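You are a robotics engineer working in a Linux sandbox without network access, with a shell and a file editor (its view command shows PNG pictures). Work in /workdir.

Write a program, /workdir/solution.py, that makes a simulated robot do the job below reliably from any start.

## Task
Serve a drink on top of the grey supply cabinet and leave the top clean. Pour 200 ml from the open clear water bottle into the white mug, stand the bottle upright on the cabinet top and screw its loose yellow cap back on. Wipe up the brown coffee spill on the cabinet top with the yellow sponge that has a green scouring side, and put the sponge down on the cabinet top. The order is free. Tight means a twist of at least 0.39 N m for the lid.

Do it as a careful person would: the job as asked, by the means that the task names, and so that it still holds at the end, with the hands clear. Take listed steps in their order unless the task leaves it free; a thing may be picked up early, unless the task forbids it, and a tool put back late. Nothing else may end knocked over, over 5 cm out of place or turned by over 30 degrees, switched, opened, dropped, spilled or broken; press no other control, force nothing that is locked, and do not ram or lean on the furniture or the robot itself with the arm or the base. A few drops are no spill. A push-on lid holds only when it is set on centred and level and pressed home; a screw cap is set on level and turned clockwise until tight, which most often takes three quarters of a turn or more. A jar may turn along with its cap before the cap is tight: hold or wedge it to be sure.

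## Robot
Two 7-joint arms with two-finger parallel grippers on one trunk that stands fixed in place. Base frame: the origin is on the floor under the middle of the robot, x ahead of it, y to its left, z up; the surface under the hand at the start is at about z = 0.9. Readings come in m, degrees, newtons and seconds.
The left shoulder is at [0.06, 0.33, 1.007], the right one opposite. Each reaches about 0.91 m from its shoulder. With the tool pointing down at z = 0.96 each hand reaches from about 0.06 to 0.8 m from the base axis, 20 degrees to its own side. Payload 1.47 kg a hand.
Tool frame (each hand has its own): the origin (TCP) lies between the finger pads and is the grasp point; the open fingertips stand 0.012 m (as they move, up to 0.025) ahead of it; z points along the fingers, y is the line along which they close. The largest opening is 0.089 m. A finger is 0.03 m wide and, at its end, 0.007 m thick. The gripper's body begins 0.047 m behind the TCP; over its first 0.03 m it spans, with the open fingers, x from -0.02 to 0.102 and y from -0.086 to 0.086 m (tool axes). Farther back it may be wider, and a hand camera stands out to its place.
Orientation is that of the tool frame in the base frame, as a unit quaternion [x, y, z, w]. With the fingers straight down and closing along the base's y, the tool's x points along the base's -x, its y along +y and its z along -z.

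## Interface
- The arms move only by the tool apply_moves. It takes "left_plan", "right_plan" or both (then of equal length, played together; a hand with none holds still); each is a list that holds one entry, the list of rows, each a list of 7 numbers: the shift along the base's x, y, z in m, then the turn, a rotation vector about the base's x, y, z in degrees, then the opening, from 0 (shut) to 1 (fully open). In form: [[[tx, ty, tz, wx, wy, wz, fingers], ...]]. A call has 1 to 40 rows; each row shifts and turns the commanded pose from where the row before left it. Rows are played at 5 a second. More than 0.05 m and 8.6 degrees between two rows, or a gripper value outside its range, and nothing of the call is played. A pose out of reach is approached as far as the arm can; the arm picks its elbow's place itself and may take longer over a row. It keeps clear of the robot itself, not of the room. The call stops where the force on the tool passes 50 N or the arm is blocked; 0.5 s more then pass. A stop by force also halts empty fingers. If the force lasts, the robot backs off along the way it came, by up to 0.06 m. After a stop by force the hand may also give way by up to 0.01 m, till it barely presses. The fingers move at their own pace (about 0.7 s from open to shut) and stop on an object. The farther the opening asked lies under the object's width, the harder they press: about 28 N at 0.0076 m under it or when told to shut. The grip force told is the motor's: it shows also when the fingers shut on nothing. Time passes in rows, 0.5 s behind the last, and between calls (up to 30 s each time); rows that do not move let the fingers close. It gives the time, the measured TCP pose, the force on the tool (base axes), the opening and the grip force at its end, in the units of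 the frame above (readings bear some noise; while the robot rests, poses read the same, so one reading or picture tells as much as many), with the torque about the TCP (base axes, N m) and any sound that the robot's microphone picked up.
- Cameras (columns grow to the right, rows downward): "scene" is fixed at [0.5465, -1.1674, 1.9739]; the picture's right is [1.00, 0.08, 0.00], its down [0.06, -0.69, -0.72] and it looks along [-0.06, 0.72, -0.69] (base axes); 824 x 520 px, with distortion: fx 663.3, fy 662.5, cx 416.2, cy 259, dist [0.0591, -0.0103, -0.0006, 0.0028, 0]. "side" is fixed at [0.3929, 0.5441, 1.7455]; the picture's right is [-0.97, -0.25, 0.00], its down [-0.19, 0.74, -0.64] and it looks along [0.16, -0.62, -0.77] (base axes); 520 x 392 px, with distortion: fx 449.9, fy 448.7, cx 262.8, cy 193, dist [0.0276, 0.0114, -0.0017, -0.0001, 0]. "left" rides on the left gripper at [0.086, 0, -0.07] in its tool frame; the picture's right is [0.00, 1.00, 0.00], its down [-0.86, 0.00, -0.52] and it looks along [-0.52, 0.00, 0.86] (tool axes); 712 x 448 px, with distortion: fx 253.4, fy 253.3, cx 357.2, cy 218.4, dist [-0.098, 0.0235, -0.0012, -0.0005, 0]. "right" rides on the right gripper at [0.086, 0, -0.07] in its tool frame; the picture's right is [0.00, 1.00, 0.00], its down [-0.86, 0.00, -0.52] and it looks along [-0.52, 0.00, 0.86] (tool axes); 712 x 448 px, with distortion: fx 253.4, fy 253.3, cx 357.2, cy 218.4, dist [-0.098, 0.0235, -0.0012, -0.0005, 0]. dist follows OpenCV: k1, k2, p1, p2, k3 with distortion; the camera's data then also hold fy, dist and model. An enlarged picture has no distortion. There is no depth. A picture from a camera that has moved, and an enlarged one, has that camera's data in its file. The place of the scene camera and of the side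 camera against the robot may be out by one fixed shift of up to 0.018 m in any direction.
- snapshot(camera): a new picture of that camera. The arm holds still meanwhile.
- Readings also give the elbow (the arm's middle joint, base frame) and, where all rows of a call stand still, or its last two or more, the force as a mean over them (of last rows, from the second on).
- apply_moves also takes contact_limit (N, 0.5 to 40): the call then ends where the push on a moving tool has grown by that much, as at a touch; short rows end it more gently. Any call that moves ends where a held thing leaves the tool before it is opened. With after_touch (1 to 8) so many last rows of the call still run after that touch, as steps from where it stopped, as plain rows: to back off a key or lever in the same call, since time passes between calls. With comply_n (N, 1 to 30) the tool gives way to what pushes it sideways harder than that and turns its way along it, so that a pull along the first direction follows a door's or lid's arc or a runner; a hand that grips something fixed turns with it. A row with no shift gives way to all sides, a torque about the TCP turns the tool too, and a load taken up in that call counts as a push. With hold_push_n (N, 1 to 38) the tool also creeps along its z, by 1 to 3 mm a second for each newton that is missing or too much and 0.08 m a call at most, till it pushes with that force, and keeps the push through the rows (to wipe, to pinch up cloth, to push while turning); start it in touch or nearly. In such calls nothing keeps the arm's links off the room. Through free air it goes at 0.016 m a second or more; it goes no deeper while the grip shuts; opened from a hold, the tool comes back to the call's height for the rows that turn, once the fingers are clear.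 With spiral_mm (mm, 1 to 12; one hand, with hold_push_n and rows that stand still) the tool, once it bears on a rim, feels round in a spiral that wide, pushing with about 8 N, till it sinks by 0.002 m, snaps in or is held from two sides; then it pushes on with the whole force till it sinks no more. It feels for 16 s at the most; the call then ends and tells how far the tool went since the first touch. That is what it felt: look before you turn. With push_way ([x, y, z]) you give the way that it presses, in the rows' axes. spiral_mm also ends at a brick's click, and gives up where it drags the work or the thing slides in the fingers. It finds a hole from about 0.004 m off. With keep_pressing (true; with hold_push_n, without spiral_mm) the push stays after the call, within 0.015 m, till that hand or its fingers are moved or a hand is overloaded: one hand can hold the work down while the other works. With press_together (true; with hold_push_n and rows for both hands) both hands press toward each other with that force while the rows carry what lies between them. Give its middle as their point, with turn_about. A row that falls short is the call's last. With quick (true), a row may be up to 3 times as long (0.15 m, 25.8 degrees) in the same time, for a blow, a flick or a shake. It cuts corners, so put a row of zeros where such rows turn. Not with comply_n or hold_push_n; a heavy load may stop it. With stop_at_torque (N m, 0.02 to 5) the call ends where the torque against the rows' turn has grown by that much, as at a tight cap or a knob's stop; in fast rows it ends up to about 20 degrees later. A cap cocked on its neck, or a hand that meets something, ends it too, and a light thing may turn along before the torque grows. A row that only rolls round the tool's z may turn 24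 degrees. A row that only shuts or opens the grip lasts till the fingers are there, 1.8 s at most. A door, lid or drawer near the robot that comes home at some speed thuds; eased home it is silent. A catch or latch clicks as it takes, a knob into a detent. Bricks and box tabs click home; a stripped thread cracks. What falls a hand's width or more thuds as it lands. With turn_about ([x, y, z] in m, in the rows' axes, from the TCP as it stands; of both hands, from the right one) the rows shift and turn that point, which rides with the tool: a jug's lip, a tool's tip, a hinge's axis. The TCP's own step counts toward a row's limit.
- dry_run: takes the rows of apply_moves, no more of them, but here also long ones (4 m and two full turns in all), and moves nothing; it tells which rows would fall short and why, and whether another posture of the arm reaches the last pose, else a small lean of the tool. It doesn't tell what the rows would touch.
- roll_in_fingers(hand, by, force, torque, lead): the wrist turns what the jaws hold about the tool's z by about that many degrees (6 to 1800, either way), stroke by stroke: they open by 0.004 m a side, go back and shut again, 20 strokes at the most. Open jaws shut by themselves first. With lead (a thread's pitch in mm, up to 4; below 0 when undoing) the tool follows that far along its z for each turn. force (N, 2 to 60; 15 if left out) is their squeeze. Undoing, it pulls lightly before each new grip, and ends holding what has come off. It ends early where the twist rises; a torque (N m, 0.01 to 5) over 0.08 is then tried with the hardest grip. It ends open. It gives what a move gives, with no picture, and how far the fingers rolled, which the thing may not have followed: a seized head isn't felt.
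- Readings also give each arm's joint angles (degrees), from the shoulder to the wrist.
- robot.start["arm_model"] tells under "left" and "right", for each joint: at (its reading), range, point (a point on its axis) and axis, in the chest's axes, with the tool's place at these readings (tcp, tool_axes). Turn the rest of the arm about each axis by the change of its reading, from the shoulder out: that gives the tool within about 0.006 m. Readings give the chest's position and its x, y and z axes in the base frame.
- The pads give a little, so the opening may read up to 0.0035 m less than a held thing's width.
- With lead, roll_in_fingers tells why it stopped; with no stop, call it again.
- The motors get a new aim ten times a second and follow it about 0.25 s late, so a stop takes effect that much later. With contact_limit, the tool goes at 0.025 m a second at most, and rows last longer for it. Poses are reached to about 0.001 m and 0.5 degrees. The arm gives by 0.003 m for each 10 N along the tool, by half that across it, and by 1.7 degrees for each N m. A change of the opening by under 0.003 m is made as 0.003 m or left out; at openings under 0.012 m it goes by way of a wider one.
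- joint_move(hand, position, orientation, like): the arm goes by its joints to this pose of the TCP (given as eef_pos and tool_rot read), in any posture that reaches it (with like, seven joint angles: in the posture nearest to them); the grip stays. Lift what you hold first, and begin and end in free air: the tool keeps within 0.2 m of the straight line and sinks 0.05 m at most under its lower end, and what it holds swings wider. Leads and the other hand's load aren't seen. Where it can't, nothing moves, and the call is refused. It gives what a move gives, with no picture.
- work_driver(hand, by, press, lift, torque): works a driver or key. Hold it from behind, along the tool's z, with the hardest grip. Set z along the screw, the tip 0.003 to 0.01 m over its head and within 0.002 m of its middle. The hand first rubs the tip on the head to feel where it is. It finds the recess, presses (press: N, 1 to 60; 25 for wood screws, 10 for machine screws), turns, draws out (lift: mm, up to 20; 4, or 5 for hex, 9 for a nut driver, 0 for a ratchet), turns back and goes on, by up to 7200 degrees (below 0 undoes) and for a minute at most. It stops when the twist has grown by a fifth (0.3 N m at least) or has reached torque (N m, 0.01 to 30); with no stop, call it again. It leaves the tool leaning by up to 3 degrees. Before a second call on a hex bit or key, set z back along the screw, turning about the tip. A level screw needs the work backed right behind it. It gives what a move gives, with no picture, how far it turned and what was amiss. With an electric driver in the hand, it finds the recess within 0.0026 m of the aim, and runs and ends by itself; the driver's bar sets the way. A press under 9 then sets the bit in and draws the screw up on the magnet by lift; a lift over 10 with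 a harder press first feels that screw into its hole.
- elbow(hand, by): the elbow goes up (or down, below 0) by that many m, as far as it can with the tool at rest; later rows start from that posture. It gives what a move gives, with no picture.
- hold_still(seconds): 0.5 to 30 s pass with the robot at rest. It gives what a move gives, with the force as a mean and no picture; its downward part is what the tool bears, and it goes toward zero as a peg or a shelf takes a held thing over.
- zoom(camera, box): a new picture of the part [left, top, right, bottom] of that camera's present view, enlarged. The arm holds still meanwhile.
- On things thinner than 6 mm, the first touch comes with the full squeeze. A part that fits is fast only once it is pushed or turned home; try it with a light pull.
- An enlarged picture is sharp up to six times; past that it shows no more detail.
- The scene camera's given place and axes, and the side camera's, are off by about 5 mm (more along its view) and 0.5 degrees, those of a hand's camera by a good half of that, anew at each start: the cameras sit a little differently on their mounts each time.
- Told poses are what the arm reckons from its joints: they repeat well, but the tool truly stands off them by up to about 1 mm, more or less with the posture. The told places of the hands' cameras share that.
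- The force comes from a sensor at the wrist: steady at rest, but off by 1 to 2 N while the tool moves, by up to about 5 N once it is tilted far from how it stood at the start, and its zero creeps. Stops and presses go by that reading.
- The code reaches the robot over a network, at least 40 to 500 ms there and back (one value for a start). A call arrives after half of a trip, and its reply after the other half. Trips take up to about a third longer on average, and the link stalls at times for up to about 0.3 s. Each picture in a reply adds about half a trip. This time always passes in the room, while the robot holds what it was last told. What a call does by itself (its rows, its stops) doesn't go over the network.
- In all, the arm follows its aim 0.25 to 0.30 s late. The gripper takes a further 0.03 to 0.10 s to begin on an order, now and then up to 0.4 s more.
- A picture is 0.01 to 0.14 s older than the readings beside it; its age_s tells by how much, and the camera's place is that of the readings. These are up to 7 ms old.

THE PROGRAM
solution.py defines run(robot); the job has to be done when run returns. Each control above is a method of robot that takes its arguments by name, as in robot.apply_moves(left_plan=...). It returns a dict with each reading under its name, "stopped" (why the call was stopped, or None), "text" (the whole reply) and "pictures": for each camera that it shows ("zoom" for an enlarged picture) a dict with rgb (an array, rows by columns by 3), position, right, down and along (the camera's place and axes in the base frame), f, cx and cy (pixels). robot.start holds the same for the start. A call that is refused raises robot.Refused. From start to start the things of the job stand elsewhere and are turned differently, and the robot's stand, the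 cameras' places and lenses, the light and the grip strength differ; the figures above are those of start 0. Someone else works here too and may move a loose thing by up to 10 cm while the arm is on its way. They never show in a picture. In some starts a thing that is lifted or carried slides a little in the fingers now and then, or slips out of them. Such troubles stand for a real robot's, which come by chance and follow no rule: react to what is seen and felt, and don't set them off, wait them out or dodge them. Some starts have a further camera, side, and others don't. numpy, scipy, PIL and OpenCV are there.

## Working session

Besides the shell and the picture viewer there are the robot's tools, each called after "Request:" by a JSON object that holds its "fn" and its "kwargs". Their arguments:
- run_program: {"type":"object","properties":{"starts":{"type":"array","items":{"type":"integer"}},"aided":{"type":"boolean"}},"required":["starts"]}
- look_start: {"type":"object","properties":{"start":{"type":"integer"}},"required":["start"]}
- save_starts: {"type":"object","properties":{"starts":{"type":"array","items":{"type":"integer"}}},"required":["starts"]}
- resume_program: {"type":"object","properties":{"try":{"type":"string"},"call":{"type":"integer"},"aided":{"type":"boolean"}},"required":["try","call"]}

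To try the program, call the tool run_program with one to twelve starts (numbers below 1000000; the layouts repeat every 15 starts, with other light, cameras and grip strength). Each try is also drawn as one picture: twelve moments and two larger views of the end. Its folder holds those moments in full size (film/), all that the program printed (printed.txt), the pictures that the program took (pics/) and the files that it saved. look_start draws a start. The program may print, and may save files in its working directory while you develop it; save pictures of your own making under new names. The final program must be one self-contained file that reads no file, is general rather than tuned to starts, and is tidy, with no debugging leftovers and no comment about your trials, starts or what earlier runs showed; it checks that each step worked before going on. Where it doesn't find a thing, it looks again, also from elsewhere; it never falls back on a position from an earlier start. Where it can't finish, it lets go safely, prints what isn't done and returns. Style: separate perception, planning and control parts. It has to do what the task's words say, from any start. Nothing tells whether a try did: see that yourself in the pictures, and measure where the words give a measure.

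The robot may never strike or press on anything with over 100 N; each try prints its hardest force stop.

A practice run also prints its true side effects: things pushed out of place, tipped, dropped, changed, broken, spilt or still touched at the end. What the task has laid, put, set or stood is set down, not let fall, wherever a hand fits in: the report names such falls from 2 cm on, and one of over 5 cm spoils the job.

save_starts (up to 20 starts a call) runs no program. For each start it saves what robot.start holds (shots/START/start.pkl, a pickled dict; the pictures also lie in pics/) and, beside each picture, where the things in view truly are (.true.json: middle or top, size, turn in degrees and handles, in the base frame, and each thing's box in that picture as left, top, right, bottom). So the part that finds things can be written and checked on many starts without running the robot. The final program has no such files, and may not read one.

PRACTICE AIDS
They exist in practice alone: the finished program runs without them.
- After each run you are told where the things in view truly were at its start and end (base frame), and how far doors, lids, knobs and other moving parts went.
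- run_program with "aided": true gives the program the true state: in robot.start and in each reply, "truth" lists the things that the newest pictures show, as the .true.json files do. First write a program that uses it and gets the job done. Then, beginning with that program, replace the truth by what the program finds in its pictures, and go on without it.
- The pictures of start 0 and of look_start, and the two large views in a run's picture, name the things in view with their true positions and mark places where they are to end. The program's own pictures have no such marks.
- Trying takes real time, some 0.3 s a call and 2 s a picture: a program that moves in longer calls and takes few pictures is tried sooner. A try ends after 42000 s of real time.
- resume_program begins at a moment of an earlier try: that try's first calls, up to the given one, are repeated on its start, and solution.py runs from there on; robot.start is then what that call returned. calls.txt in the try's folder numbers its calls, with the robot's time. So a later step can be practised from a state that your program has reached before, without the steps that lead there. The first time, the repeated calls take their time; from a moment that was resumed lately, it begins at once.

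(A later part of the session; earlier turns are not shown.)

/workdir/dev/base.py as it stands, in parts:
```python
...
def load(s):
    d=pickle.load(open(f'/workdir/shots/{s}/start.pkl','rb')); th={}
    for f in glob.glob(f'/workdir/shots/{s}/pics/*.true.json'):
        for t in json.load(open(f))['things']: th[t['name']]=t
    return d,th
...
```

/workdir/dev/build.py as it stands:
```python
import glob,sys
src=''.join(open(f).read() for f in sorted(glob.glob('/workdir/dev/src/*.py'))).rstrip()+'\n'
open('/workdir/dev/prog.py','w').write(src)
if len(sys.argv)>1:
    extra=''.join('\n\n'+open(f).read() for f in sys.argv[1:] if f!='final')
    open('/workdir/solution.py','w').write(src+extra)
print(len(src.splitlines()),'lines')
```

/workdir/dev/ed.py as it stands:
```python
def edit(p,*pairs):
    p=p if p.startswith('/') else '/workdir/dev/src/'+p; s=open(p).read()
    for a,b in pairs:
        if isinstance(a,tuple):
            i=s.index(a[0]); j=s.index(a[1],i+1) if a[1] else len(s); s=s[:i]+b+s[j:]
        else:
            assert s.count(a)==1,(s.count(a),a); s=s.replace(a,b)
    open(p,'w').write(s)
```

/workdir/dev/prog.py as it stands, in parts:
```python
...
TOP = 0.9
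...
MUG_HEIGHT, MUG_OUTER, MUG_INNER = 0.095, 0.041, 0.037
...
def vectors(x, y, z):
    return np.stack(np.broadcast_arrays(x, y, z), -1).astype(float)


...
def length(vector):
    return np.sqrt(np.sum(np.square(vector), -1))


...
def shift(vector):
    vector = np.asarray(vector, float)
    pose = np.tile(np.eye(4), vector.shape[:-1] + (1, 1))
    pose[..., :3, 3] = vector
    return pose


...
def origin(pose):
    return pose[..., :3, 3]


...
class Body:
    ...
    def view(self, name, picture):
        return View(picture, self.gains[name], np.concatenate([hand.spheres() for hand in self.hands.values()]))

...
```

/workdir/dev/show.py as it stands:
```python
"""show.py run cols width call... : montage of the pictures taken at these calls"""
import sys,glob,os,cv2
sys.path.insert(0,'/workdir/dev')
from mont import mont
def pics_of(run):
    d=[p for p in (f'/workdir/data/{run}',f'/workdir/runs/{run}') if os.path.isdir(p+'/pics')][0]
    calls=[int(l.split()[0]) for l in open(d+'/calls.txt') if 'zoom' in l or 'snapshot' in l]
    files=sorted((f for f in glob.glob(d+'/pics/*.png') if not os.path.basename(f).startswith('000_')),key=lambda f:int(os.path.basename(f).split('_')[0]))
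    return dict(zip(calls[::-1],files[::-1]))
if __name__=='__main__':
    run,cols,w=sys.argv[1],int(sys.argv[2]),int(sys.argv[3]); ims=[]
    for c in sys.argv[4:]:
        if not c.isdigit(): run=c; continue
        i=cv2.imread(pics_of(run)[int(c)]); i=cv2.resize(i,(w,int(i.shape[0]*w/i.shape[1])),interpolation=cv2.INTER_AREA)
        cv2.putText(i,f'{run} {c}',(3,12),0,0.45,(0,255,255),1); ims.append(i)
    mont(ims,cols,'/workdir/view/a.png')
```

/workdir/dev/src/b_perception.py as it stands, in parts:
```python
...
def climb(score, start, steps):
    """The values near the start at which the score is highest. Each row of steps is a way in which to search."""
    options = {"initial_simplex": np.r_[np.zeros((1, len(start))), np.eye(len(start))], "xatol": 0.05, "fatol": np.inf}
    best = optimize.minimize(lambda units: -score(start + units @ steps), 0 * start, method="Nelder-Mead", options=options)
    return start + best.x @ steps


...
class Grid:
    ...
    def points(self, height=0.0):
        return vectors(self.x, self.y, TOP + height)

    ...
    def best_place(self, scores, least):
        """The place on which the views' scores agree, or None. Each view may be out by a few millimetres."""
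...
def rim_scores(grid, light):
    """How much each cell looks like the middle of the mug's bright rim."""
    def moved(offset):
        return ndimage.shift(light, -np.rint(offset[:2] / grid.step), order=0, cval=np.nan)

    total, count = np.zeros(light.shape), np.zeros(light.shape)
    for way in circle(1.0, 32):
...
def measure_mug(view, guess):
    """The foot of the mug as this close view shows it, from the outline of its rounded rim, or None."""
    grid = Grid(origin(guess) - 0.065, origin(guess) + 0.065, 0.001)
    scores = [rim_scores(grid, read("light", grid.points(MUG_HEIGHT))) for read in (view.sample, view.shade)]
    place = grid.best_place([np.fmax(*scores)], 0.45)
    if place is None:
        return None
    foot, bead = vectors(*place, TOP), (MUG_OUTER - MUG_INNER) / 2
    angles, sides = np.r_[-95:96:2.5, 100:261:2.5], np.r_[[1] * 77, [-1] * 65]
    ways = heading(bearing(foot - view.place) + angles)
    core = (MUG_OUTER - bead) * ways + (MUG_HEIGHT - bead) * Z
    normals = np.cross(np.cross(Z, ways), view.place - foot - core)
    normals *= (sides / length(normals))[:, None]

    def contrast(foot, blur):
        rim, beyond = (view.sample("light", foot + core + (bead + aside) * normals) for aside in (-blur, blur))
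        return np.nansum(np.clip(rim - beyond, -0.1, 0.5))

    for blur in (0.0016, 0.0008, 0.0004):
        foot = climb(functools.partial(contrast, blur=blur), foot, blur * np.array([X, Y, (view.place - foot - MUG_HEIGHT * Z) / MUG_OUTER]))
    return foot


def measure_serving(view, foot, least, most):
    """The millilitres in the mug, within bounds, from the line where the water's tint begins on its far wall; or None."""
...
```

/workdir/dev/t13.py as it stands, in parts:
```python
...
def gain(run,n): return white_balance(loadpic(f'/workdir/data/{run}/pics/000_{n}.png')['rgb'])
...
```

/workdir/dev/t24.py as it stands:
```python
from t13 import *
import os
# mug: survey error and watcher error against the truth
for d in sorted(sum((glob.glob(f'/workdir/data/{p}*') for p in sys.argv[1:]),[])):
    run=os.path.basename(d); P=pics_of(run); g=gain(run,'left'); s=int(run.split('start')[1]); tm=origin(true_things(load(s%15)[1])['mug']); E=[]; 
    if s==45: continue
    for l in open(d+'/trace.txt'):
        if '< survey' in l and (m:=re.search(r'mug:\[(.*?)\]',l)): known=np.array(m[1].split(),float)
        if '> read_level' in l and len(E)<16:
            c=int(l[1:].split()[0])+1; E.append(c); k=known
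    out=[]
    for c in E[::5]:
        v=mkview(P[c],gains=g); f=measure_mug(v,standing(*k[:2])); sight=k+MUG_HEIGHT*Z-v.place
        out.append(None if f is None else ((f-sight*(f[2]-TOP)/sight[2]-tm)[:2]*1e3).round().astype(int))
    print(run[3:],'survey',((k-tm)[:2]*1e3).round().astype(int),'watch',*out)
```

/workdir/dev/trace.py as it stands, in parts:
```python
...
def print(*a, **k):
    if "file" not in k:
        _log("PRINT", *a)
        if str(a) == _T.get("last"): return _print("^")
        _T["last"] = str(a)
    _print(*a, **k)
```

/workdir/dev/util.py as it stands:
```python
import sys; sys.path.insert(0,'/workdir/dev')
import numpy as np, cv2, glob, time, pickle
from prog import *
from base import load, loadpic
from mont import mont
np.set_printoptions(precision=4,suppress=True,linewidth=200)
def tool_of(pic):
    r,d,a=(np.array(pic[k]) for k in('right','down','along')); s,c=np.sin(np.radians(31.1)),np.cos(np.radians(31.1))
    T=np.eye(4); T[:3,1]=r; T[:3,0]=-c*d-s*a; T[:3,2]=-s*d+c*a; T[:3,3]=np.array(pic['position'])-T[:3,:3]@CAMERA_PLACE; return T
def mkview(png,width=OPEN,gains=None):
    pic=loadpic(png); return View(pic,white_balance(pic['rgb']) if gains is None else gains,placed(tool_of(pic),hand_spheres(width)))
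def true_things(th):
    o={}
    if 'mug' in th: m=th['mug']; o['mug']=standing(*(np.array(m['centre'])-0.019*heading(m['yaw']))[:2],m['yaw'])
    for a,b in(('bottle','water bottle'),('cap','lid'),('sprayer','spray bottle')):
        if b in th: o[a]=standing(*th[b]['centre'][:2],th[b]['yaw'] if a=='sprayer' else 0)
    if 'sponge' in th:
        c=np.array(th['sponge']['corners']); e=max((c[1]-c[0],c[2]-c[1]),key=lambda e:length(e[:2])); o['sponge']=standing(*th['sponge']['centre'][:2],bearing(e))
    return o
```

```bash
cd /workdir/dev; cat src/d_control.py
```

```text
# ======================================================================================================
# Control
# ======================================================================================================

class Body:
    """The robot's calls, and the state of its hands as the last reply told it."""

    def __init__(self, robot):
        self.robot = robot
        chest = np.array(robot.start["chest position"])
        self.hands = {name: Hand(Arm(robot.start["arm_model"][name], chest)) for name in HANDS}
        self.openings = dict.fromkeys(HANDS, 1.0)
        self.gains = {name: white_balance(robot.start["pictures"][name]["rgb"]) for name in HANDS}
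        self.lenses = {name: View(robot.start["pictures"][name], 1.0, np.zeros((0, 4))) for name in HANDS}
        self.time = 0.0
        self.read(robot.start)

    def read(self, reply):
        for name, hand in self.hands.items():
            if f"{name}_eef_pos" in reply:
                hand.pose = shift(reply[f"{name}_eef_pos"])
                hand.pose[:3, :3] = Rotation.from_quat(reply[f"{name}_tool_rot"]).as_matrix()
                hand.angles = np.radians(reply[f"{name}_joint angles"])
                hand.width, hand.squeeze = min(reply[f"{name}_gripper_width"], OPEN), reply[f"{name}_gripper_force"]
        self.time = reply.get("t", self.time)
        return reply

    def call(self, control, **arguments):
        try:
            return self.read(getattr(self.robot, control)(**arguments))
        except self.robot.Refused as refusal:
            raise Trouble(f"{control} was refused: {refusal}") from refusal

    def rows(self, name, poses, step, swing):
        rows = []
        for start, goal in zip([self.hands[name].pose, *poses], poses):
            change = np.r_[origin(goal) - origin(start), rotation_between(start, goal)]
            count = max(1, int(np.ceil(max(length(change[:3]) / step, length(change[3:]) / swing))))
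            rows += [[*(change / count).tolist(), float(self.openings[name])]] * count
        return rows

    def play(self, name, rows, **options):
        """Plays rows and returns why they were stopped, or None."""
        hand = self.hands[name]
        for first in range(0, len(rows), 40):
            stopped = self.call("apply_moves", **{f"{name}_plan": [rows[first:first + 40]]}, **options)["stopped"]
            if hand.load and not self.holds(name, hand.load):
                raise Trouble(f"the {hand.load} slipped out of the {name} hand")
            if stopped:
                return stopped
        return None

    def move(self, name, *poses, step=0.04, swing=8.0, **options):
        """Moves through the poses, by at most this step and swing a row, and makes sure of the arrival."""
        stopped = self.play(name, self.rows(name, poses, step, swing), **options)
        pose = self.hands[name].pose
        if stopped or length(origin(pose) - origin(poses[-1])) > 0.008 or length(rotation_between(pose, poses[-1])) > 4:
            raise Trouble(f"the {name} hand did not arrive: {stopped or 'it is out of reach'}")

    def unwind(self, name):
        """Brings the arm into its working posture, with the tool where it is, if its joints stand far from that."""
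        hand = self.hands[name]
        if np.abs(np.degrees(hand.angles) - POSTURE).max() > 40:
            self.call("joint_move", hand=name, position=origin(hand.pose).tolist(), like=list(POSTURE),
                      orientation=Rotation.from_matrix(hand.pose[:3, :3]).as_quat().tolist())

    def lower(self, name, pose, past, force, step=0.003):
        """Goes down to the pose, or that far past it, until it touches. Returns its height over the pose then."""
        stopped = self.play(name, self.rows(name, [raised(pose, -past)], step, 2.0), contact_limit=force)
        return self.hands[name].pose[2, 3] - pose[2, 3] if stopped else -np.inf

    def set_opening(self, name, opening):
        if opening != self.openings[name]:
            self.openings[name] = opening
            self.play(name, [[0.0] * 6 + [float(opening)]] * 2)

    def grip(self, name, thing):
        """Closes the fingers. On the soft bottle a first, light squeeze tells how far they may go."""
        self.set_opening(name, GRIP_OPENING[thing])
        if thing == "bottle" and self.holds(name, thing):
            farther = np.clip((BOTTLE_SQUEEZE - self.hands[name].squeeze) / SQUEEZE_PER_METRE, 0.0032, 0.006)
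            self.set_opening(name, GRIP_OPENING[thing] - farther / OPEN)
        return self.holds(name, thing)

    def holds(self, name, thing):
        hand = self.hands[name]
        return hand.squeeze > 2 and abs(hand.width - HELD_WIDTH[thing]) < 0.25 * HELD_WIDTH[thing]

    def can_pass(self, name, poses):
        rows = self.rows(name, poses, 0.1, 20.0)
        rows = rows if len(rows) <= 40 else self.rows(name, poses, 1.0, 180.0)
        return "every row is in reach" in self.call("dry_run", **{f"{name}_plan": [rows]})["text"]

    def weigh(self, name):
        """The grams that pull down on the tool at rest."""
        return -self.call("hold_still", seconds=1.5)[f"{name}_mean force"][2] / 0.00981

    def roll(self, name, angle):
        """Turns the cap between the fingers by up to that angle. Returns how far, and the twist that ended it."""
        torque = 1.45 * CAP_TORQUE
        reply = self.call("roll_in_fingers", hand=name, by=angle, force=20, torque=torque if angle > 0 else 2 * torque,
                          lead=float(np.sign(angle)) * CAP_PITCH_MM)
        self.openings[name] = 0.0 if self.holds(name, "cap") else self.hands[name].width / OPEN
        stopped = reply["stopped"] or ""
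        slipping = re.search(r"about ([\d.]+) N m", stopped)
        return reply["fingers rolled"], torque if "torque asked for" in stopped else float(slipping[1]) if slipping else 0.0

    def wait(self, seconds):
        self.call("hold_still", seconds=seconds)

    def view(self, name, picture):
        return View(picture, self.gains[name], np.concatenate([hand.spheres() for hand in self.hands.values()]))

    def look(self, name):
        return self.view(name, self.call("snapshot", camera=name)["pictures"][name])

    def zoom(self, name, point, size):
        """An enlarged view of a region of that size around the point."""
        lens = self.lenses[name]
        camera = self.hands[name].pose @ shift(CAMERA_PLACE) @ turn(Y, -CAMERA_TILT) @ turn(Z, 90)
        local = transform(inverse(camera), point + size / 2 * np.r_[np.eye(3), -np.eye(3)])
        pixels = lens.distort(np.clip(local[:, :2] / np.maximum(local[:, 2:], 0.01), -lens.span, lens.span))
        low, high = np.clip(pixels.min(0), 0, lens.size - 24), np.clip(pixels.max(0), 24, lens.size)
        box = [int(value) for value in (*low, *np.maximum(high, low + 24))]
        return self.view(name, self.call("zoom", camera=name, box=box)["pictures"]["zoom"])


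class Handling:
    """Looking, travelling, picking up and setting down: the skills that the steps of the job share."""

    SIDES = {"left": 1, "right": -1}

    def __init__(self, robot):
        self.body = Body(robot)
        self.hands = self.body.hands
        self.scene = self.planner = self.grid = None
        self.bias = dict.fromkeys(HANDS, np.zeros(3))
        self.false_alarms = []
        self.marks = {}
        self.tare = 0.0

    # Looking

    def lookout(self, name):
        return hand_pose([0.35, 0.18 * self.SIDES[name], TOP + 0.38], 180)

    def parking(self, name):
        return hand_pose([0.3, 0.34 * self.SIDES[name], TOP + 0.38], 180)

    def begin(self):
        """Brings the hands to their lookouts, high over everything, and maps the cabinet top from there."""
        for name in HANDS:
            self.body.move(name, self.lookout(name))
        views = [self.body.look(name) for name in HANDS]
        self.scene = Scene(*find_cabinet(views))
        self.planner = Planner(self.scene, self.hands)
        self.grid = Grid(self.scene.low - 0.01, self.scene.high + 0.01)
        self.survey(FINDERS, views)
        for name in HANDS:
            self.park(name)

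    def find_all(self, views):
        loads = [hand.load for hand in self.hands.values()]
        found = {thing: finder(views, self.grid) for thing, finder in FINDERS.items() if thing not in loads}
        return {thing: pose for thing, pose in found.items() if pose is not None}

    def survey(self, wanted=(), views=None):
        """Finds the things anew, from more and more places until all that are wanted or known have shown."""
        free = [name for name in HANDS if not self.hands[name].load]
        if views is None:
            for name in free:
                self.travel(name, self.lookout(name))
            views = [self.body.look(name) for name in HANDS]
        wanted = set(wanted) | self.scene.things.keys()
        found = self.find_all(views)
        middle = np.clip((self.scene.low[1] + self.scene.high[1]) / 2 + 0.12, -0.1, 0.1)
        for name, x, y, pitch in (("right", 0.43, middle - 0.08, 105), ("left", 0.43, middle + 0.1, 105),
                                  ("right", 0.32, middle - 0.26, 90), ("left", 0.32, middle + 0.36, 90)):
            if name in free and not wanted <= found.keys():
                if OTHER[name] in free:
                    self.park(OTHER[name])
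                self.travel(name, hand_pose([x, y, TOP + 0.36], 180, pitch))
                views.append(self.body.look(name))
                found = self.find_all(views)
        self.scene.things.update(found)
        self.scene.cloth = find_patch(views, self.grid, "blue", 2e-3)
        self.scene.spill = find_patch(views, self.grid, "brown", 5e-5)
        return found

    def require(self, *things):
        missing = set(things) - self.survey(things).keys()
        if missing:
            raise Trouble("could not find the " + " or the ".join(sorted(missing)))

    def make_sure_nothing_moved(self):
        """Looks from where the hands are. A thing that shows elsewhere than known calls for a new survey."""
        views = [self.body.look(name) for name in HANDS]
        for thing, pose in self.find_all(views).items():
            known = self.scene.things.get(thing, pose)
            doubted = any(name == thing and length(place - origin(pose)) < 0.02 for name, place in self.false_alarms)
            if length(origin(pose) - origin(known)) > (0.08 if thing == "sprayer" else 0.025) and not doubted:
                self.false_alarms.append((thing, origin(pose)))
                raise Trouble(f"the {thing} is not where it was")
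        return views

    def sight_from_above(self, name, thing, known, slack=0.025):
        """The foot of the cap or the bottle under this hand, corrected for how its camera sits; or None."""
        view = self.body.zoom(name, origin(known) + BANDS[thing][1] * Z, 0.075)
        foot = measure_from_above(view, thing, known, slack, 1.0 if thing in self.scene.things else BOTTLE_SQUASH)
        return None if foot is None else foot - self.hands[name].pose[:3, :3] @ self.bias[name]

    def zoom_on_ring(self, name, bottle):
        return self.body.zoom(name, transform(bottle, BANDS["bottle"][1] * Z[None])[0], 0.07)

    def sight_from_side(self, name, slack=0.03):
        """The foot of the bottle that stands before the open fingers or between them, or None."""
        known = self.scene.things["bottle"]
        view = self.zoom_on_ring(name, known)
        foot = measure_from_side(view, known, slack)
        return None if foot is None else reconcile(origin(known), foot, view.place)

    def read_level(self, name, least, most):
        """The millilitres in the mug before this hand's camera, or None if no water line shows within the bounds."""
        mug = self.scene.things["mug"]
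        view = self.body.zoom(name, origin(mug) + MUG_HEIGHT * Z, 0.12)
        foot = measure_mug(view, mug)
        sight = origin(mug) + MUG_HEIGHT * Z - view.place
        if foot is None or length(foot - origin(mug) - sight * (foot[2] - TOP) / sight[2]) > 0.018:
            raise Trouble("the mug is not where it was")
        return measure_serving(view, foot, least, most)

    # Moving

    def pace(self, name):
        return {"step": 0.025, "swing": 5.0} if self.hands[name].load == "bottle" else {}

    def start_on(self, name, plans, purpose):
        """Travels to the start of the first of these plans that the arm can carry out, and returns that plan."""
        for plan in itertools.islice(plans, 14):
            width = self.hands[name].width
            self.hands[name].width = plan.choice.get("opening", width / OPEN) * OPEN
            route = self.planner.route(name, plan.way)
            self.hands[name].width = width
            if route and self.body.can_pass(name, route + list(plan.way[1:])):
                self.body.openings[name] = plan.choice.get("opening", self.body.openings[name])
                for pose in route:
                    self.body.move(name, pose, **self.pace(name))
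                return plan
        raise Trouble(f"the {name} hand has no way to {purpose}")

    def travel(self, name, goal):
        pose = self.hands[name].pose
        if length(origin(pose) - origin(goal)) > 0.004 or length(rotation_between(pose, goal)) > 2:
            self.start_on(name, [Plan(goal[None], {})] * 3, "where it should go")

    def park(self, name):
        self.travel(name, self.parking(name))
        if not self.hands[name].load:
            with contextlib.suppress(Trouble):
                self.body.unwind(name)

    # Picking up and setting down

    def grasp(self, name, thing):
        """Closes the hand on a thing, after a last look at it from close by."""
        hand = self.hands[name]
        plan = self.start_on(name, self.planner.grasps(name, thing), f"the {thing}")
        views = self.make_sure_nothing_moved()
        known = self.scene.things[thing]
        seen = self.refine(name, thing, views[HANDS.index(name)])
        self.scene.things[thing] = seen
        hover, goal = (seen @ inverse(known) @ pose for pose in plan.way[:2])
        self.body.move(name, hover)
        self.body.move(name, goal, step=0.01, contact_limit=8)
        if thing == "bottle":
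            foot = self.sight_from_side(name, 0.022)
            if foot is None or length(foot - origin(seen)) > 0.006:
                self.body.move(name, hover, step=0.02)
                raise Trouble("the bottle is not between the fingers")
            seen = standing(*foot[:2], bearing(goal[:3, 0] + goal[:3, 2]))
            self.tare = self.body.weigh(name)
        elif thing == "sponge" and not shows_sponge(self.body.look(name), seen):
            self.body.move(name, hover, step=0.02)
            raise Trouble("the sponge is not between the fingers")
        if not self.body.grip(name, thing):
            self.body.set_opening(name, plan.choice["opening"])
            self.body.move(name, hover, step=0.02)
            raise Trouble(f"the {name} hand did not get hold of the {thing}")
        grip = inverse(hand.pose) @ seen
        grip[1, 3] = 0.0
        hand.load, hand.grip = thing, grip
        del self.scene.things[thing]
        self.marks[name] = grip, self.first_mark(name)

    def refine(self, name, thing, view):
        """The pose of the thing as the hovering hand sees it."""
        known = self.scene.things[thing]
        if thing == "sponge":
            seen = find_sponge([view], Grid(origin(known) - 0.09, origin(known) + 0.09, 0.001))
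            seen = seen if seen is None or seen[:3, 0] @ known[:3, 0] > 0 else seen @ turn(Z, 180)
        else:
            foot = self.sight_from_above(name, thing, known) if thing == "cap" else self.sight_from_side(name)
            seen = None if foot is None else standing(*foot[:2])
        if seen is None or length(origin(seen) - origin(known)) > 0.025 or seen[:3, 0] @ known[:3, 0] < 0.97:
            raise Trouble(f"the {thing} is not under the {name} hand")
        return seen

    def first_mark(self, name):
        """How far off the hand's camera sees the load that it has just grasped, its own errors included; or None."""
        hand = self.hands[name]
        pose = hand.pose @ hand.grip
        if hand.load == "bottle":
            foot = measure_from_side(self.body.look(name), pose, 0.022, BOTTLE_SQUASH)
            return None if foot is None else (foot - origin(pose)) @ hand.pose[:3, :3]
        return self.cap_mark(name, pose) if hand.load == "cap" else None

    def cap_mark(self, name, pose):
        return measure_held_cap(self.body.zoom(name, origin(pose), 0.07), pose)

    def follow_slip(self, name):
        """Corrects the grip by how the load has slid since it was taken. Returns how far at the pads, and its turn."""
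        hand, (first, mark) = self.hands[name], self.marks[name]
        if mark is None:
            return 0.0, 0.0
        if hand.load == "bottle":
            grip = measure_held_bottle(self.body.look(name), hand.pose @ shift(mark), hand.grip)
        else:
            now = self.cap_mark(name, hand.pose @ first)
            grip = None if now is None else slid(first, 0.0, now - mark)
        if grip is None:
            return np.inf, 0.0
        spheres = SPHERES[hand.load]
        if length(placed(grip, spheres) - placed(hand.grip, spheres)).max() > (0.002 if hand.load == "bottle" else 0.0005):
            hand.grip = grip
        return length(origin(hand.grip @ inverse(first))), length(rotation_between(first, hand.grip))

    def pick_up(self, name, thing):
        """Lifts a thing off the top. Returns its grams, if it is the bottle."""
        self.grasp(name, thing)
        self.body.move(name, raised(self.hands[name].pose, 0.04), step=0.01)
        grams = self.body.weigh(name) - self.tare if thing == "bottle" else None
        if grams is not None and grams < 2 * BOTTLE_GRAMS:
            self.let_go(name)
            raise Trouble("the bottle slid back onto the top")
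        return grams

    def set_down(self, name, wish):
        """Stands the load on a free place of the top, lets go and draws back."""
        hand = self.hands[name]
        thing = hand.load
        for _ in range(5):
            self.follow_slip(name)
            grip = hand.grip
            plan = self.start_on(name, self.planner.placings(name, wish), f"a place for the {thing}")
            try:
                self.make_sure_nothing_moved()
            except Trouble:
                self.survey()
                continue
            self.follow_slip(name)
            if hand.grip is not grip:
                continue
            self.body.move(name, raised(plan.way[1], 0.025), step=0.01)
            touched = np.isfinite(self.body.lower(name, plan.way[1], 0.012, 3.5))
            self.follow_slip(name)
            if touched and length(rotation_between(grip, hand.grip)) < 3:
                return self.let_go(name)
            self.body.move(name, plan.way[0], step=0.01)
        raise Trouble(f"the {thing} did not come to stand on the top")

    def let_go(self, name):
        hand = self.hands[name]
        pose, thing = hand.pose @ hand.grip, hand.load
        self.scene.things[thing] = standing(*origin(pose)[:2], bearing(pose[:3, 0]) * (thing == "sponge"))
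        hand.load = None
        self.body.set_opening(name, RELEASE_OPENING[thing])
        self.body.move(name, hand.pose @ shift(-0.09 * Z), step=0.015)

    def relocate(self, name, thing, wish):
        self.park(OTHER[name])
        self.pick_up(name, thing)
        self.set_down(name, wish)


class Pouring:
    """One hand tilts the bottle over the mug, while the other hand's camera reads the level."""

    def __init__(self, handling, water, name, watcher):
        self.handling, self.body, self.water = handling, handling.body, water
        self.name, self.watcher = name, watcher
        self.tilt, self.last_tilt = 0.0, water.tilt_for(3, min(SERVING - water.served + 110, water.kept - 40))
        self.grip, self.plan = handling.hands[name].grip, None

    def carry_out(self):
        handling, planner, water = self.handling, self.handling.planner, self.water
        self.plan = handling.start_on(self.name, planner.pours(self.name, self.last_tilt), "the mug")
        watches = planner.watches(self.watcher, planner.swept(self.name, self.plan.way[:-1]))
        handling.start_on(self.watcher, watches, "a view into the mug")
        handling.make_sure_nothing_moved()
        self.follow_slip()
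        try:
            self.tilt_to(max(water.tilt_for(0, -50) - 5, 45), 4.0)
            for _ in range(3):
                self.follow_slip()
                water.served = handling.read_level(self.watcher, water.served - 60, water.served + 40) or water.served
                if water.served > SERVING - 0.7 * SERVING_SLACK:
                    break
                self.tilt_to(max(water.tilt_for(0, -25), 50), 1.5)
                self.stream()
                self.tilt_to(max(water.tilt_for(0, -50) - 5, 45), 4.0)
                self.body.wait(8)
        finally:
            if self.body.holds(self.name, "bottle"):
                self.tilt_to(0.0, 4.0)

    def stream(self):
        """Keeps up a steady stream that thins as the mug fills, and returns when what is under way will do."""
        water, clock, period, least = self.water, self.body.time, 2.0, self.water.served - 10
        for _ in range(40):
            missing, flow = SERVING - water.served, water.flow(self.tilt)
            if missing < 1.5 + 1.25 * period * flow or (self.tilt >= self.last_tilt and flow < 1.5):
                break
            flow, before = np.clip(missing / 6, 3.0, 10.0), self.tilt
            self.tilt_to(min(water.tilt_for(flow, 2 * flow), self.tilt + 3, self.last_tilt), 0.6)
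            clock, period = self.body.time, self.body.time - clock
            water.run(np.r_[np.linspace(before, self.tilt, 6), [self.tilt] * 3], period)
            level = self.handling.read_level(self.watcher, least, water.served + 50)
            if level is not None:
                water.correct(level - SWELL)
                least = level - 15
            self.follow_slip()

    def tilt_to(self, goal, swing):
        tilts = np.linspace(self.tilt, goal, int(abs(goal - self.tilt) / swing) + 2)[1:]
        mug, self.tilt = origin(self.handling.scene.things["mug"]), goal
        self.body.move(self.name, *pouring_pose(mug, self.grip, tilts, **self.plan.choice), step=0.03)

    def follow_slip(self):
        slide, pivot = self.handling.follow_slip(self.name)
        if slide > 0.012 or pivot > 10:
            raise Trouble("the bottle has slid too far in the fingers")
        self.grip = self.handling.hands[self.name].grip
```

```bash
cd /workdir/dev; sed -n 1,380p src/e_job.py
```

```text
# ======================================================================================================
# The job
# ======================================================================================================

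class Job(Handling):
    """The steps of the job. Each can be begun again after a trouble, and checks its own result."""

    ATTEMPTS = 8

    def __init__(self, robot):
        super().__init__(robot)
        self.water = Water()
        self.wiped = None
        self.cap_on, self.turned = False, 0.0
        self.troubled = False

    def carry_out(self):
        """Does the steps, and returns those that are left undone."""
        steps = {"wiping up the spill": self.wipe_up, "pouring 200 ml": self.serve, "screwing the cap on": self.close_bottle,
                 "leaving the top in order": self.inspect, "clearing the hands": self.free_hands}
        if not self.attempt(self.begin, "looking around"):
            return list(steps)
        return [purpose for purpose, step in steps.items() if not self.attempt(step, purpose)]

    def attempt(self, step, purpose):
        """Does a step, and after a trouble begins it again with free hands. Returns whether it worked."""
        for count in range(self.ATTEMPTS):
            try:
                if self.troubled and self.planner:
                    self.planner.variety = 0.1 * min(count, 3)
                    self.free_hands()
                step()
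            except Trouble as trouble:
                print(f"Trouble in {purpose}: {trouble}.")
                self.troubled = True
            else:
                self.troubled, self.planner.variety = False, 0.0
                return True
        return False

    def free_hands(self):
        """Sets down whatever is held, opens the fingers and draws the hands back."""
        def standing_already(name):
            hand = self.hands[name]
            return bool(hand.load) and ((hand.pose @ hand.grip)[2, 3] < TOP + 0.004 or not self.body.holds(name, hand.load))

        troubles = []
        for name in sorted(HANDS, key=lambda name: (not standing_already(name), bool(self.hands[name].load))):
            hand = self.hands[name]
            try:
                if standing_already(name):
                    self.let_go(name)
                elif hand.load:
                    self.set_down(name, functools.partial(self.planner.resting_costs, name))
                self.park(name)
                self.body.set_opening(name, 1.0)
            except Trouble as trouble:
                troubles.append(trouble)
        if troubles:
            raise troubles[0]

    def inspect(self):
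        """A last look: the things of the job stand on the top, and no coffee shows on it."""
        self.require("bottle", "mug", "sponge")
        if len(self.scene.spill):
            raise Trouble("the top is still stained")

    # Wiping

    def wipe_up(self):
        self.require("sponge")
        if self.wiped is None:
            if not len(self.scene.spill):
                raise Trouble("could not find the spill")
            self.wiped = self.scene.spill
        patch = self.wiped
        for _ in range(3):
            self.clear_around(patch)
            self.park("right")
            place = origin(self.scene.things["sponge"])
            self.pick_up("left", "sponge")
            self.scrub("left", patch)
            self.scene.spill = self.wiped
            self.set_down("left", lambda places: 4 * length(places - place))
            patch = self.remaining_film()
            if not len(patch):
                self.scene.spill = patch
                return
        raise Trouble("the top is still stained")

    def clear_around(self, patch):
        """Moves the bottle and the cap aside if they stand where the wiping hand has to be."""
        nearness = cKDTree(patch)
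        for name, thing, room in (("right", "bottle", 0.095), ("right", "cap", 0.05)):
            place = origin(self.scene.things[thing]) if thing in self.scene.things else None
            if place is not None and nearness.query(place)[0] < room:
                self.relocate(name, thing, lambda places: 2 * length(places - place)
                              + 2 * ramp(nearness.query(places)[0], room + 0.04, room))

    def scrub(self, name, patch):
        plan = self.start_on(name, self.planner.wipes(name, patch), "the spill")
        self.make_sure_nothing_moved()
        start = plan.way[1]
        self.body.move(name, raised(start, 0.02), step=0.01)
        if not np.isfinite(self.body.lower(name, start, 0.012, 3)):
            raise Trouble("the sponge did not touch the top")
        sunk = self.hands[name].pose[2, 3] - start[2, 3]
        corners = [raised(plan.way[index], sunk) for index in (2, 1, 2, 3, 4, 3, 4, 1) * 2]
        rows = self.body.rows(name, corners, 0.012, 2.0)
        stopped = self.body.play(name, rows, hold_push_n=6, push_way=[0, 0, -1])
        self.body.move(name, raised(self.hands[name].pose, 0.045), step=0.015)
        if stopped:
            raise Trouble(f"the wiping was stopped: {stopped}")

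    def remaining_film(self):
        middle, views = self.wiped.mean(0), []
        for name, aside in (("left", 0.02), ("right", -0.04), ("left", 0.12)):
            self.park(OTHER[name])
            self.travel(name, hand_pose([middle[0], middle[1] + aside, TOP + 0.33], 180))
            views.append(self.body.zoom(name, middle, 0.2))
            film = find_film(views, self.scene, self.wiped)
            if film is not None:
                return film
        raise Trouble("could not see the wiped place")

    # Pouring

    def serve(self):
        if self.water.served < SERVING - SERVING_SLACK:
            self.require("bottle", "mug")
            self.park("left")
            self.water.kept = self.pick_up("right", "bottle") - BOTTLE_GRAMS
            Pouring(self, self.water, "right", "left").carry_out()
            self.park("left")
            self.set_down("right", self.planner.capping_costs)
        self.check_serving("left")

    def check_serving(self, name):
        self.require("mug")
        self.park(OTHER[name])
        views = self.planner.watches(name, [self.hands[OTHER[name]].spheres()])
        for _ in range(3):
            self.start_on(name, views, "a view into the mug")
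            level = self.read_level(name, 40, 300)
            if level is not None:
                self.water.served = level
                break
        if level is None or level < SERVING - SERVING_SLACK:
            raise Trouble("the water in the mug does not show" if level is None else f"the mug holds only {level:.0f} ml")

    # Capping

    def close_bottle(self):
        self.require("bottle", *(() if self.cap_on else ("cap",)))
        self.cap_on = "cap" not in self.scene.things
        if not np.isfinite(self.planner.capping_costs(origin(self.scene.things["bottle"]))):
            self.relocate("right", "bottle", self.planner.capping_costs)
        self.park("right")
        self.calibrate_over_neck("left")
        if not self.cap_on:
            self.pick_up("left", "cap")
        self.travel("left", self.over_neck("left", origin(self.scene.things["bottle"]), CAP_HOVER))
        self.grasp("right", "bottle")
        if self.cap_on:
            self.body.set_opening("left", 0.6)
            self.body.move("left", self.rim_pose("left", "right", CAP_SEAT - BOTTLE_HEIGHT), step=0.005, contact_limit=5)
        else:
            self.set_cap_on("left", "right")
        self.screw_tight("left", "right")

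    def over_neck(self, name, bottle, over_rim, yaw=-60):
        return capping_pose(bottle, bearing(bottle - self.hands[name].arm.shoulder) + yaw, over_rim)

    def calibrate_over_neck(self, name):
        """Measures the neck from opposite sides: the mean is its place, half the difference the camera's bias."""
        bottle, feet = origin(self.scene.things["bottle"]), []
        self.bias[name] = np.zeros(3)
        for yaws in ((-120,), (-30, 60)):
            for yaw in yaws:
                self.travel(name, self.over_neck(name, bottle, CAP_HOVER, yaw))
            feet.append(self.sight_from_above(name, "bottle", self.scene.things["bottle"]))
            if feet[-1] is None:
                raise Trouble("the bottle is not under the hand")
        bias = self.hands[name].pose[:3, :3].T @ (feet[1] - feet[0]) / 2
        if length(bias) > 0.01:
            raise Trouble("the bottle is not where it was")
        self.bias[name] = bias
        self.scene.things["bottle"] = standing(*np.mean(feet, 0)[:2])

    def rim_pose(self, name, holder, over_rim):
        """The pose that has the cap that high over the rim of the held bottle, as the capping hand sees it."""
        hand, holding = self.hands[name], self.hands[holder]
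        foot = self.sight_from_above(name, "bottle", holding.pose @ holding.grip, 0.012)
        if foot is None:
            raise Trouble("the neck does not show under the hand")
        offset = hand.pose[:3, :3] @ (origin(hand.grip) - CAP_GRIP_HEIGHT * Z) if hand.load else 0
        return self.over_neck(name, foot - offset, over_rim)

    def cap_gap(self, holder):
        bottle = self.hands[holder].pose @ self.hands[holder].grip
        return measure_cap_gap(self.zoom_on_ring(holder, bottle), bottle)

    def set_cap_on(self, name, holder):
        """Lowers the cap at one aim after another. It is let go once it is felt or seen to be below the rim."""
        hand = self.hands[name]
        if self.follow_slip(name)[0] > 0.0025:
            raise Trouble("the cap has slid in the fingers")
        rim, misses, highest = self.rim_pose(name, holder, 0.0), [], -np.inf
        self.body.move(name, raised(rim, 0.008), step=0.01)
        for _ in range(14):
            aim = shift(next_aim(misses)) @ rim
            self.body.move(name, raised(aim, 0.004), step=0.002)
            height = self.body.lower(name, aim, 0.012, 3, step=0.0015)
            if not np.isfinite(height):
                break
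            highest = max(highest, height)
            if height < highest - 0.0045 or (height < -0.003 and self.cap_gap(holder) < CAP_GAP_SET):
                hand.load, self.cap_on, self.turned = None, True, 0.0
                return self.body.set_opening(name, 0.45)
            misses.append((origin(hand.pose) - origin(rim)) * (X + Y))
            self.body.move(name, raised(hand.pose, 0.004 - height), step=0.002)
        self.body.move(name, raised(rim, CAP_HOVER), step=0.01)
        raise Trouble("the cap did not go over the neck")

    def screw_tight(self, name, holder):
        hand = self.hands[name]
        for _ in range(2):
            angle, twist = self.body.roll(name, 720)
            self.turned += angle
            if twist > 1.2 * CAP_TORQUE:
                break
        if twist and self.turned < 100:
            self.body.roll(name, -540)
            if self.body.holds(name, "cap"):
                hand.load, self.cap_on = "cap", False
            self.body.move(name, raised(hand.pose, CAP_HOVER), step=0.005)
            raise Trouble("the cap jammed before it was screwed down")
        self.body.set_opening(name, 0.6)
        self.body.move(name, raised(hand.pose, CAP_HOVER), step=0.01)
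        gap = self.cap_gap(holder)
        self.cap_on = gap < CAP_GAP_SET
        if twist < CAP_TORQUE or gap > CAP_GAP_HOME:
            raise Trouble("the cap is not tight on the neck")
        self.park(name)
        self.let_go(holder)


def run(robot):
    try:
        undone = Job(robot).carry_out()
    except Trouble as trouble:
        undone = [f"the rest of the job ({trouble})"]
    print("Not done: " + ", ".join(undone) + "." if undone else "The job is done.")
```

```bash
cd /workdir/dev; sed -n 381,800p src/e_job.py; cat trace.py
```

```text
import os as _os, time as _time
np.set_printoptions(precision=4, suppress=True, linewidth=200)
_LOG = open("trace.txt", "w")
_T = {"t": 0.0, "truth": {}, "n": 0}
def _log(*a):
    print(f"[{_T['n']} {_T['t']:.0f}s]", *a, file=_LOG); _LOG.flush()
_call = Body.call
def _traced_call(self, control, **k):
    try:
        r = _call(self, control, **k)
    except Trouble as e:
        _log("REFUSED", control, e); raise
    _T["n"] += 1; _T["t"] = r.get("t", _T["t"])
    for t in r.get("truth") or []:
        if t["name"] in ("lid", "mug", "water bottle", "sponge", "spray bottle") and "centre" in t:
            o = _T["truth"].get(t["name"])
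            if o is None or length(np.array(o["centre"]) - t["centre"]) > 0.002 or abs(o.get("tilt", 0) - t.get("tilt", 0)) > 1.5:
                _T["truth"][t["name"]] = t; _log("TRUTH", t["name"], np.array(t["centre"]), t.get("tilt", ""))
    if control == "dry_run":
        if "every row" not in r["text"]: _log("   dry_run:", r["text"][:300].replace("\n", " "))
    elif control in ("apply_moves", "roll_in_fingers", "joint_move"):
        if control == "joint_move": _log("JOINT_MOVE", r["text"][:200].replace("\n", " "))
        n = k.get("hand") or ("left" if "left_plan" in k else "right"); h = self.hands[n]
        _log("    ", n[0], origin(h.pose), np.degrees(h.angles).round().astype(int), f"w{h.width:.4f}/{h.squeeze:.0f}", np.round(r[n + "_force"], 1), r["stopped"] or "", r.get("sound") or "")
    return r
Body.call = _traced_call
def _short(v):
    if isinstance(v, np.ndarray): return str(origin(v)) if v.shape == (4, 4) else (str(v) if v.size < 5 else f"<{len(v)}>")
    if isinstance(v, dict): return "{" + ", ".join(f"{k}:{_short(x)}" for k, x in v.items()) + "}"
    if isinstance(v, Plan): return _short(v.way[min(1, len(v.way) - 1)]) + _short(v.choice)
    if isinstance(v, tuple): return ','.join(map(_short, v))
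    if isinstance(v, float): return f"{v:.4f}"
    return str(v) if isinstance(v, (np.integer, str, int, bool, type(None))) else "_"
def _wrap(cls, name):
    f = getattr(cls, name)
    def g(self, *a, **k):
        _log(">", name, *[_short(x) for x in a])
        try:
            r = f(self, *a, **k)
        except Trouble as e:
            _log("!", name, e); raise
        if r is not None: _log("<", name, _short(r))
        return r
    setattr(cls, name, g)
for _n in ("survey", "make_sure_nothing_moved", "start_on", "grasp", "refine", "follow_slip", "set_down", "let_go", "relocate", "sight_from_above", "sight_from_side", "read_level"): _wrap(Handling, _n)
for _n in ("wipe_up", "scrub", "remaining_film", "serve", "check_serving", "rim_pose", "close_bottle", "calibrate_over_neck", "set_cap_on", "screw_tight", "free_hands"): _wrap(Job, _n)
for _n in ("lower", "roll", "weigh"): _wrap(Body, _n)
_wrap(Pouring, "stream")
_pour = Pouring.carry_out; _tilt = Pouring.tilt_to
def _tilt_to(self, goal, swing):
    if self.tilt == 0: self.w0, self.s0, self.k0, self.t0 = self.body.weigh(self.name), self.water.served, self.water.kept, self.body.time
    _log(f"tilt {self.tilt:.1f}->{goal:.1f} served {self.water.served:.1f} total {self.water.served + self.water.kept:.0f} flow {self.water.flow(self.tilt):.1f}")
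    _tilt(self, goal, swing)
    if goal == 0: print(f"pour: level {self.water.served:.0f} weighed {self.s0 + self.w0 - self.body.weigh(self.name):.0f} total {self.k0 + self.s0:.0f}->{self.water.served + self.water.kept:.0f} {self.body.time - self.t0:.0f}s grip {self.handling.hands[self.name].squeeze}")
Pouring.tilt_to = _tilt_to
_gap = measure_cap_gap
def measure_cap_gap(*a):
    r = _gap(*a); print("gap", round(r * 1e3, 1)); return r
_roll = Body.roll
def _rolled(self, *a):
    r = _roll(self, *a); print("roll", r); return r
Body.roll = _rolled
_check = Job.check_serving
def _checked(self, *a):
    _check(self, *a); print(f"checked {self.water.served:.0f}")
Job.check_serving = _checked
_aim = next_aim
def next_aim(m):
    if m: print("miss", (m[-1][:2] * 1e3).round(1))
    return _aim(m)
_print = print
def print(*a, **k):
    if "file" not in k:
        _log("PRINT", *a)
        if str(a) == _T.get("last"): return _print("^")
        _T["last"] = str(a)
    _print(*a, **k)
```

```bash
cd /workdir/dev; cat > e6.py <<'EOF'
from ed import edit
edit('b_perception.py',
('''    def moved(offset):
        return ndimage.shift(light, -np.rint(offset[:2] / grid.step), order=0, cval=np.nan)

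    total, count''','''    reach = int(0.05 / grid.step)
    padded = np.pad(light, reach, constant_values=np.nan)

    def moved(offset):
        row, column = reach + np.rint(offset[:2] / grid.step).astype(int)
        return padded[row:row + light.shape[0], column:column + light.shape[1]]

    total, count'''),
('''    scores = [rim_scores(grid, read("light", grid.points(MUG_HEIGHT))) for read in (view.sample, view.shade)]
    place = grid.best_place([np.fmax(*scores)], 0.45)
    if place is None:
        return None
    foot, bead = vectors(*place, TOP), (MUG_OUTER - MUG_INNER) / 2
''','''    rises = np.linspace(-0.012, 0.012, 5)  # the camera may truly stand nearer or farther than told
    scores = np.fmax(*([rim_scores(grid, read("light", grid.points(MUG_HEIGHT + rise))) for rise in rises]
                       for read in (view.sample, view.shade)))
    best = np.argmax(np.nan_to_num(scores, nan=-1).max((1, 2)) - 5 * np.abs(rises))
    place = grid.best_place([scores[best]], 0.45)
    if place is None:
        return None
    foot, bead = vectors(*place, TOP + rises[best]), (MUG_OUTER - MUG_INNER) / 2
'''),
('''        foot = climb(functools.partial(contrast, blur=blur), foot, blur * np.array([X, Y, (view.place - foot - MUG_HEIGHT * Z) / MUG_OUTER]))
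''','''        steps = blur * np.array([X, Y, (view.place - foot - MUG_HEIGHT * Z) / MUG_OUTER])
        foot = climb(functools.partial(contrast, blur=blur), foot, steps)
'''))
EOF
python t24.py 031 032 034 > /tmp/old24.txt; python e6.py; python build.py; time python t24.py 031 032 034 > /tmp/new24.txt; paste -d'\n' /tmp/old24.txt /tmp/new24.txt | uniq
```

```text
1813 lines
_start25 survey [ 1 -1] watch [1 1] [1 1] [1 1] [3 2]
_start50 survey [-1  2] watch [-1 -1] [-1 -1] [2 3]
_start52 survey [ 3 -1] watch [-1 -3] [-2 -3] [-1 -3]
_start53 survey [-3 -4] watch [1 1] [1 1] [1 1] [ 6 -3]
_start57 survey [-1 -3] watch [4 6] [4 6] [4 6]
_start59 survey [-1  0] watch [2 2] [2 2] [2 2]
_start60 survey [-4 -6] watch [ 2 -4]
_start61 survey [-1  1] watch [ 0 -3] [-1 -4] [0 0]
_start62 survey [-3  2] watch [-1  2] [-1  2] [-1  2]
_start60 survey [-4 -6] watch [ 2 -4] [ 2 -4] [ 2 -4]
_start63 survey [-7 -1] watch [3 0] [4 0] [3 0] [3 1]
_start64 survey [-6 -2] watch [3 2] [3 2] [3 2] [3 2]
_start66 survey [-4 -2] watch [ 2 -3] [ 2 -3] [ 2 -3]
_start69 survey [-1  0] watch [-1  1] [-1  1] [-1  1] [-1  1]
_start70 survey [1 0] watch [ 1 -1] [1 0] [ 1 -1] [1 0]
_start71 survey [ 6 -7] watch [-2  4] [-2  4] [-2  4] [-2  4]
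_start73 survey [-2  1] watch [-4 -4] [-4 -4] [-4 -4]
_start75 survey [-1 -4] watch [ 2 -4] [ 2 -4] [ 2 -4]
_start77 survey [-1  2] watch [0 1] [0 1] [0 1] [0 1]
_start64 survey [-7 -2] watch [3 2] [3 2] [3 2] [2 3]
_start80 survey [ 1 -2] watch [-1  3] [-1  3] [-1  2] [-1  3]
_start80 survey [ 1 -2] watch [-1  3] [-1  2] [-1  2] [-1  3]
_start81 survey [-4 -2] watch [-3  1] [-3  1] [-3  1] [-3  1]
_start82 survey [-5 -4] watch [ 7 -1] [ 7 -1] [ 7 -1]
_start83 survey [-9 -2] watch [-2  0] [-1  0] [-2  0] [-2  0]
_start84 survey [0 1] watch None None None
_start84 survey [0 1] watch [-1 11] [-1 10] [-1 10]
_start86 survey [-6 -1] watch [-1  1] [-1  1] [-1  1] [-1  1]
_start87 survey [-3 -2] watch [ 1 -3] [ 1 -3] [0 1]
_start88 survey [-3 -2] watch [3 0] [4 0] [4 0]
_start89 survey [-5 -1] watch [1 3] [1 3] [1 3]
_start89 survey [-5 -1] watch [1 2] [1 3] [1 3]
real	0m12.220s
user	0m11.936s
sys	0m0.424s
```

```bash
cd /workdir; grep -E "TRUTH mug|read_level|checked|pour:" data/034_start84/trace.txt | grep -v "> read" | head -40; cd dev; cat > t29.py <<'EOF'
from t13 import *
run='034_start84'; P=pics_of(run); g=gain(run,'left'); tm=true_things(load(84%15)[1])['mug']
for l in open(f'/workdir/data/{run}/trace.txt'):
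    if '> read_level' in l:
        c=int(l[1:].split()[0])+1; v=mkview(P[c],gains=g); t=time.process_time(); f=measure_mug(v,tm); t=time.process_time()-t
        print(c,None if f is None else ((f-origin(tm))@v.axes.T*1e3).round(1), measure_serving(v,f,20,300), round(t,2), round(length(v.place-origin(tm)-MUG_HEIGHT*Z),2))
EOF
python t29.py | awk 'NR<5 || NR%4==0'
```

```text
[1 2s] TRUTH mug [0.58  0.038 0.947] 0
[87 160s] ! read_level the mug is not where it was
[89 168s] PRINT pour: level 0 weighed -9 total 318->318 13s grip 16.2
[144 247s] < read_level 27.4361
[147 249s] < read_level 50.6146
[150 251s] < read_level 83.5494
[153 254s] < read_level 103.5836
[156 256s] < read_level 131.5893
[159 259s] < read_level 153.0991
[162 261s] < read_level 174.8381
[165 263s] < read_level 189.7922
[168 265s] ! read_level the mug is not where it was
[170 274s] PRINT pour: level 191 weighed 189 total 326->325 40s grip 14.7
[196 309s] < read_level 198.8163
[196 309s] PRINT checked 199
87 [-1.3  1.2 16.6] None 0.09 0.27
138 [-1.4  1.4 16.1] None 0.09 0.26
141 [-1.3  1.6 15.4] None 0.08 0.26
144 [-1.3  1.6 15.5] 28.357723860654826 0.1 0.26
156 [-1.3  1.4 15.5] 131.5893041117175 0.09 0.26
168 [-1.2  1.6 15.3] 198.81629590189644 0.09 0.26
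```

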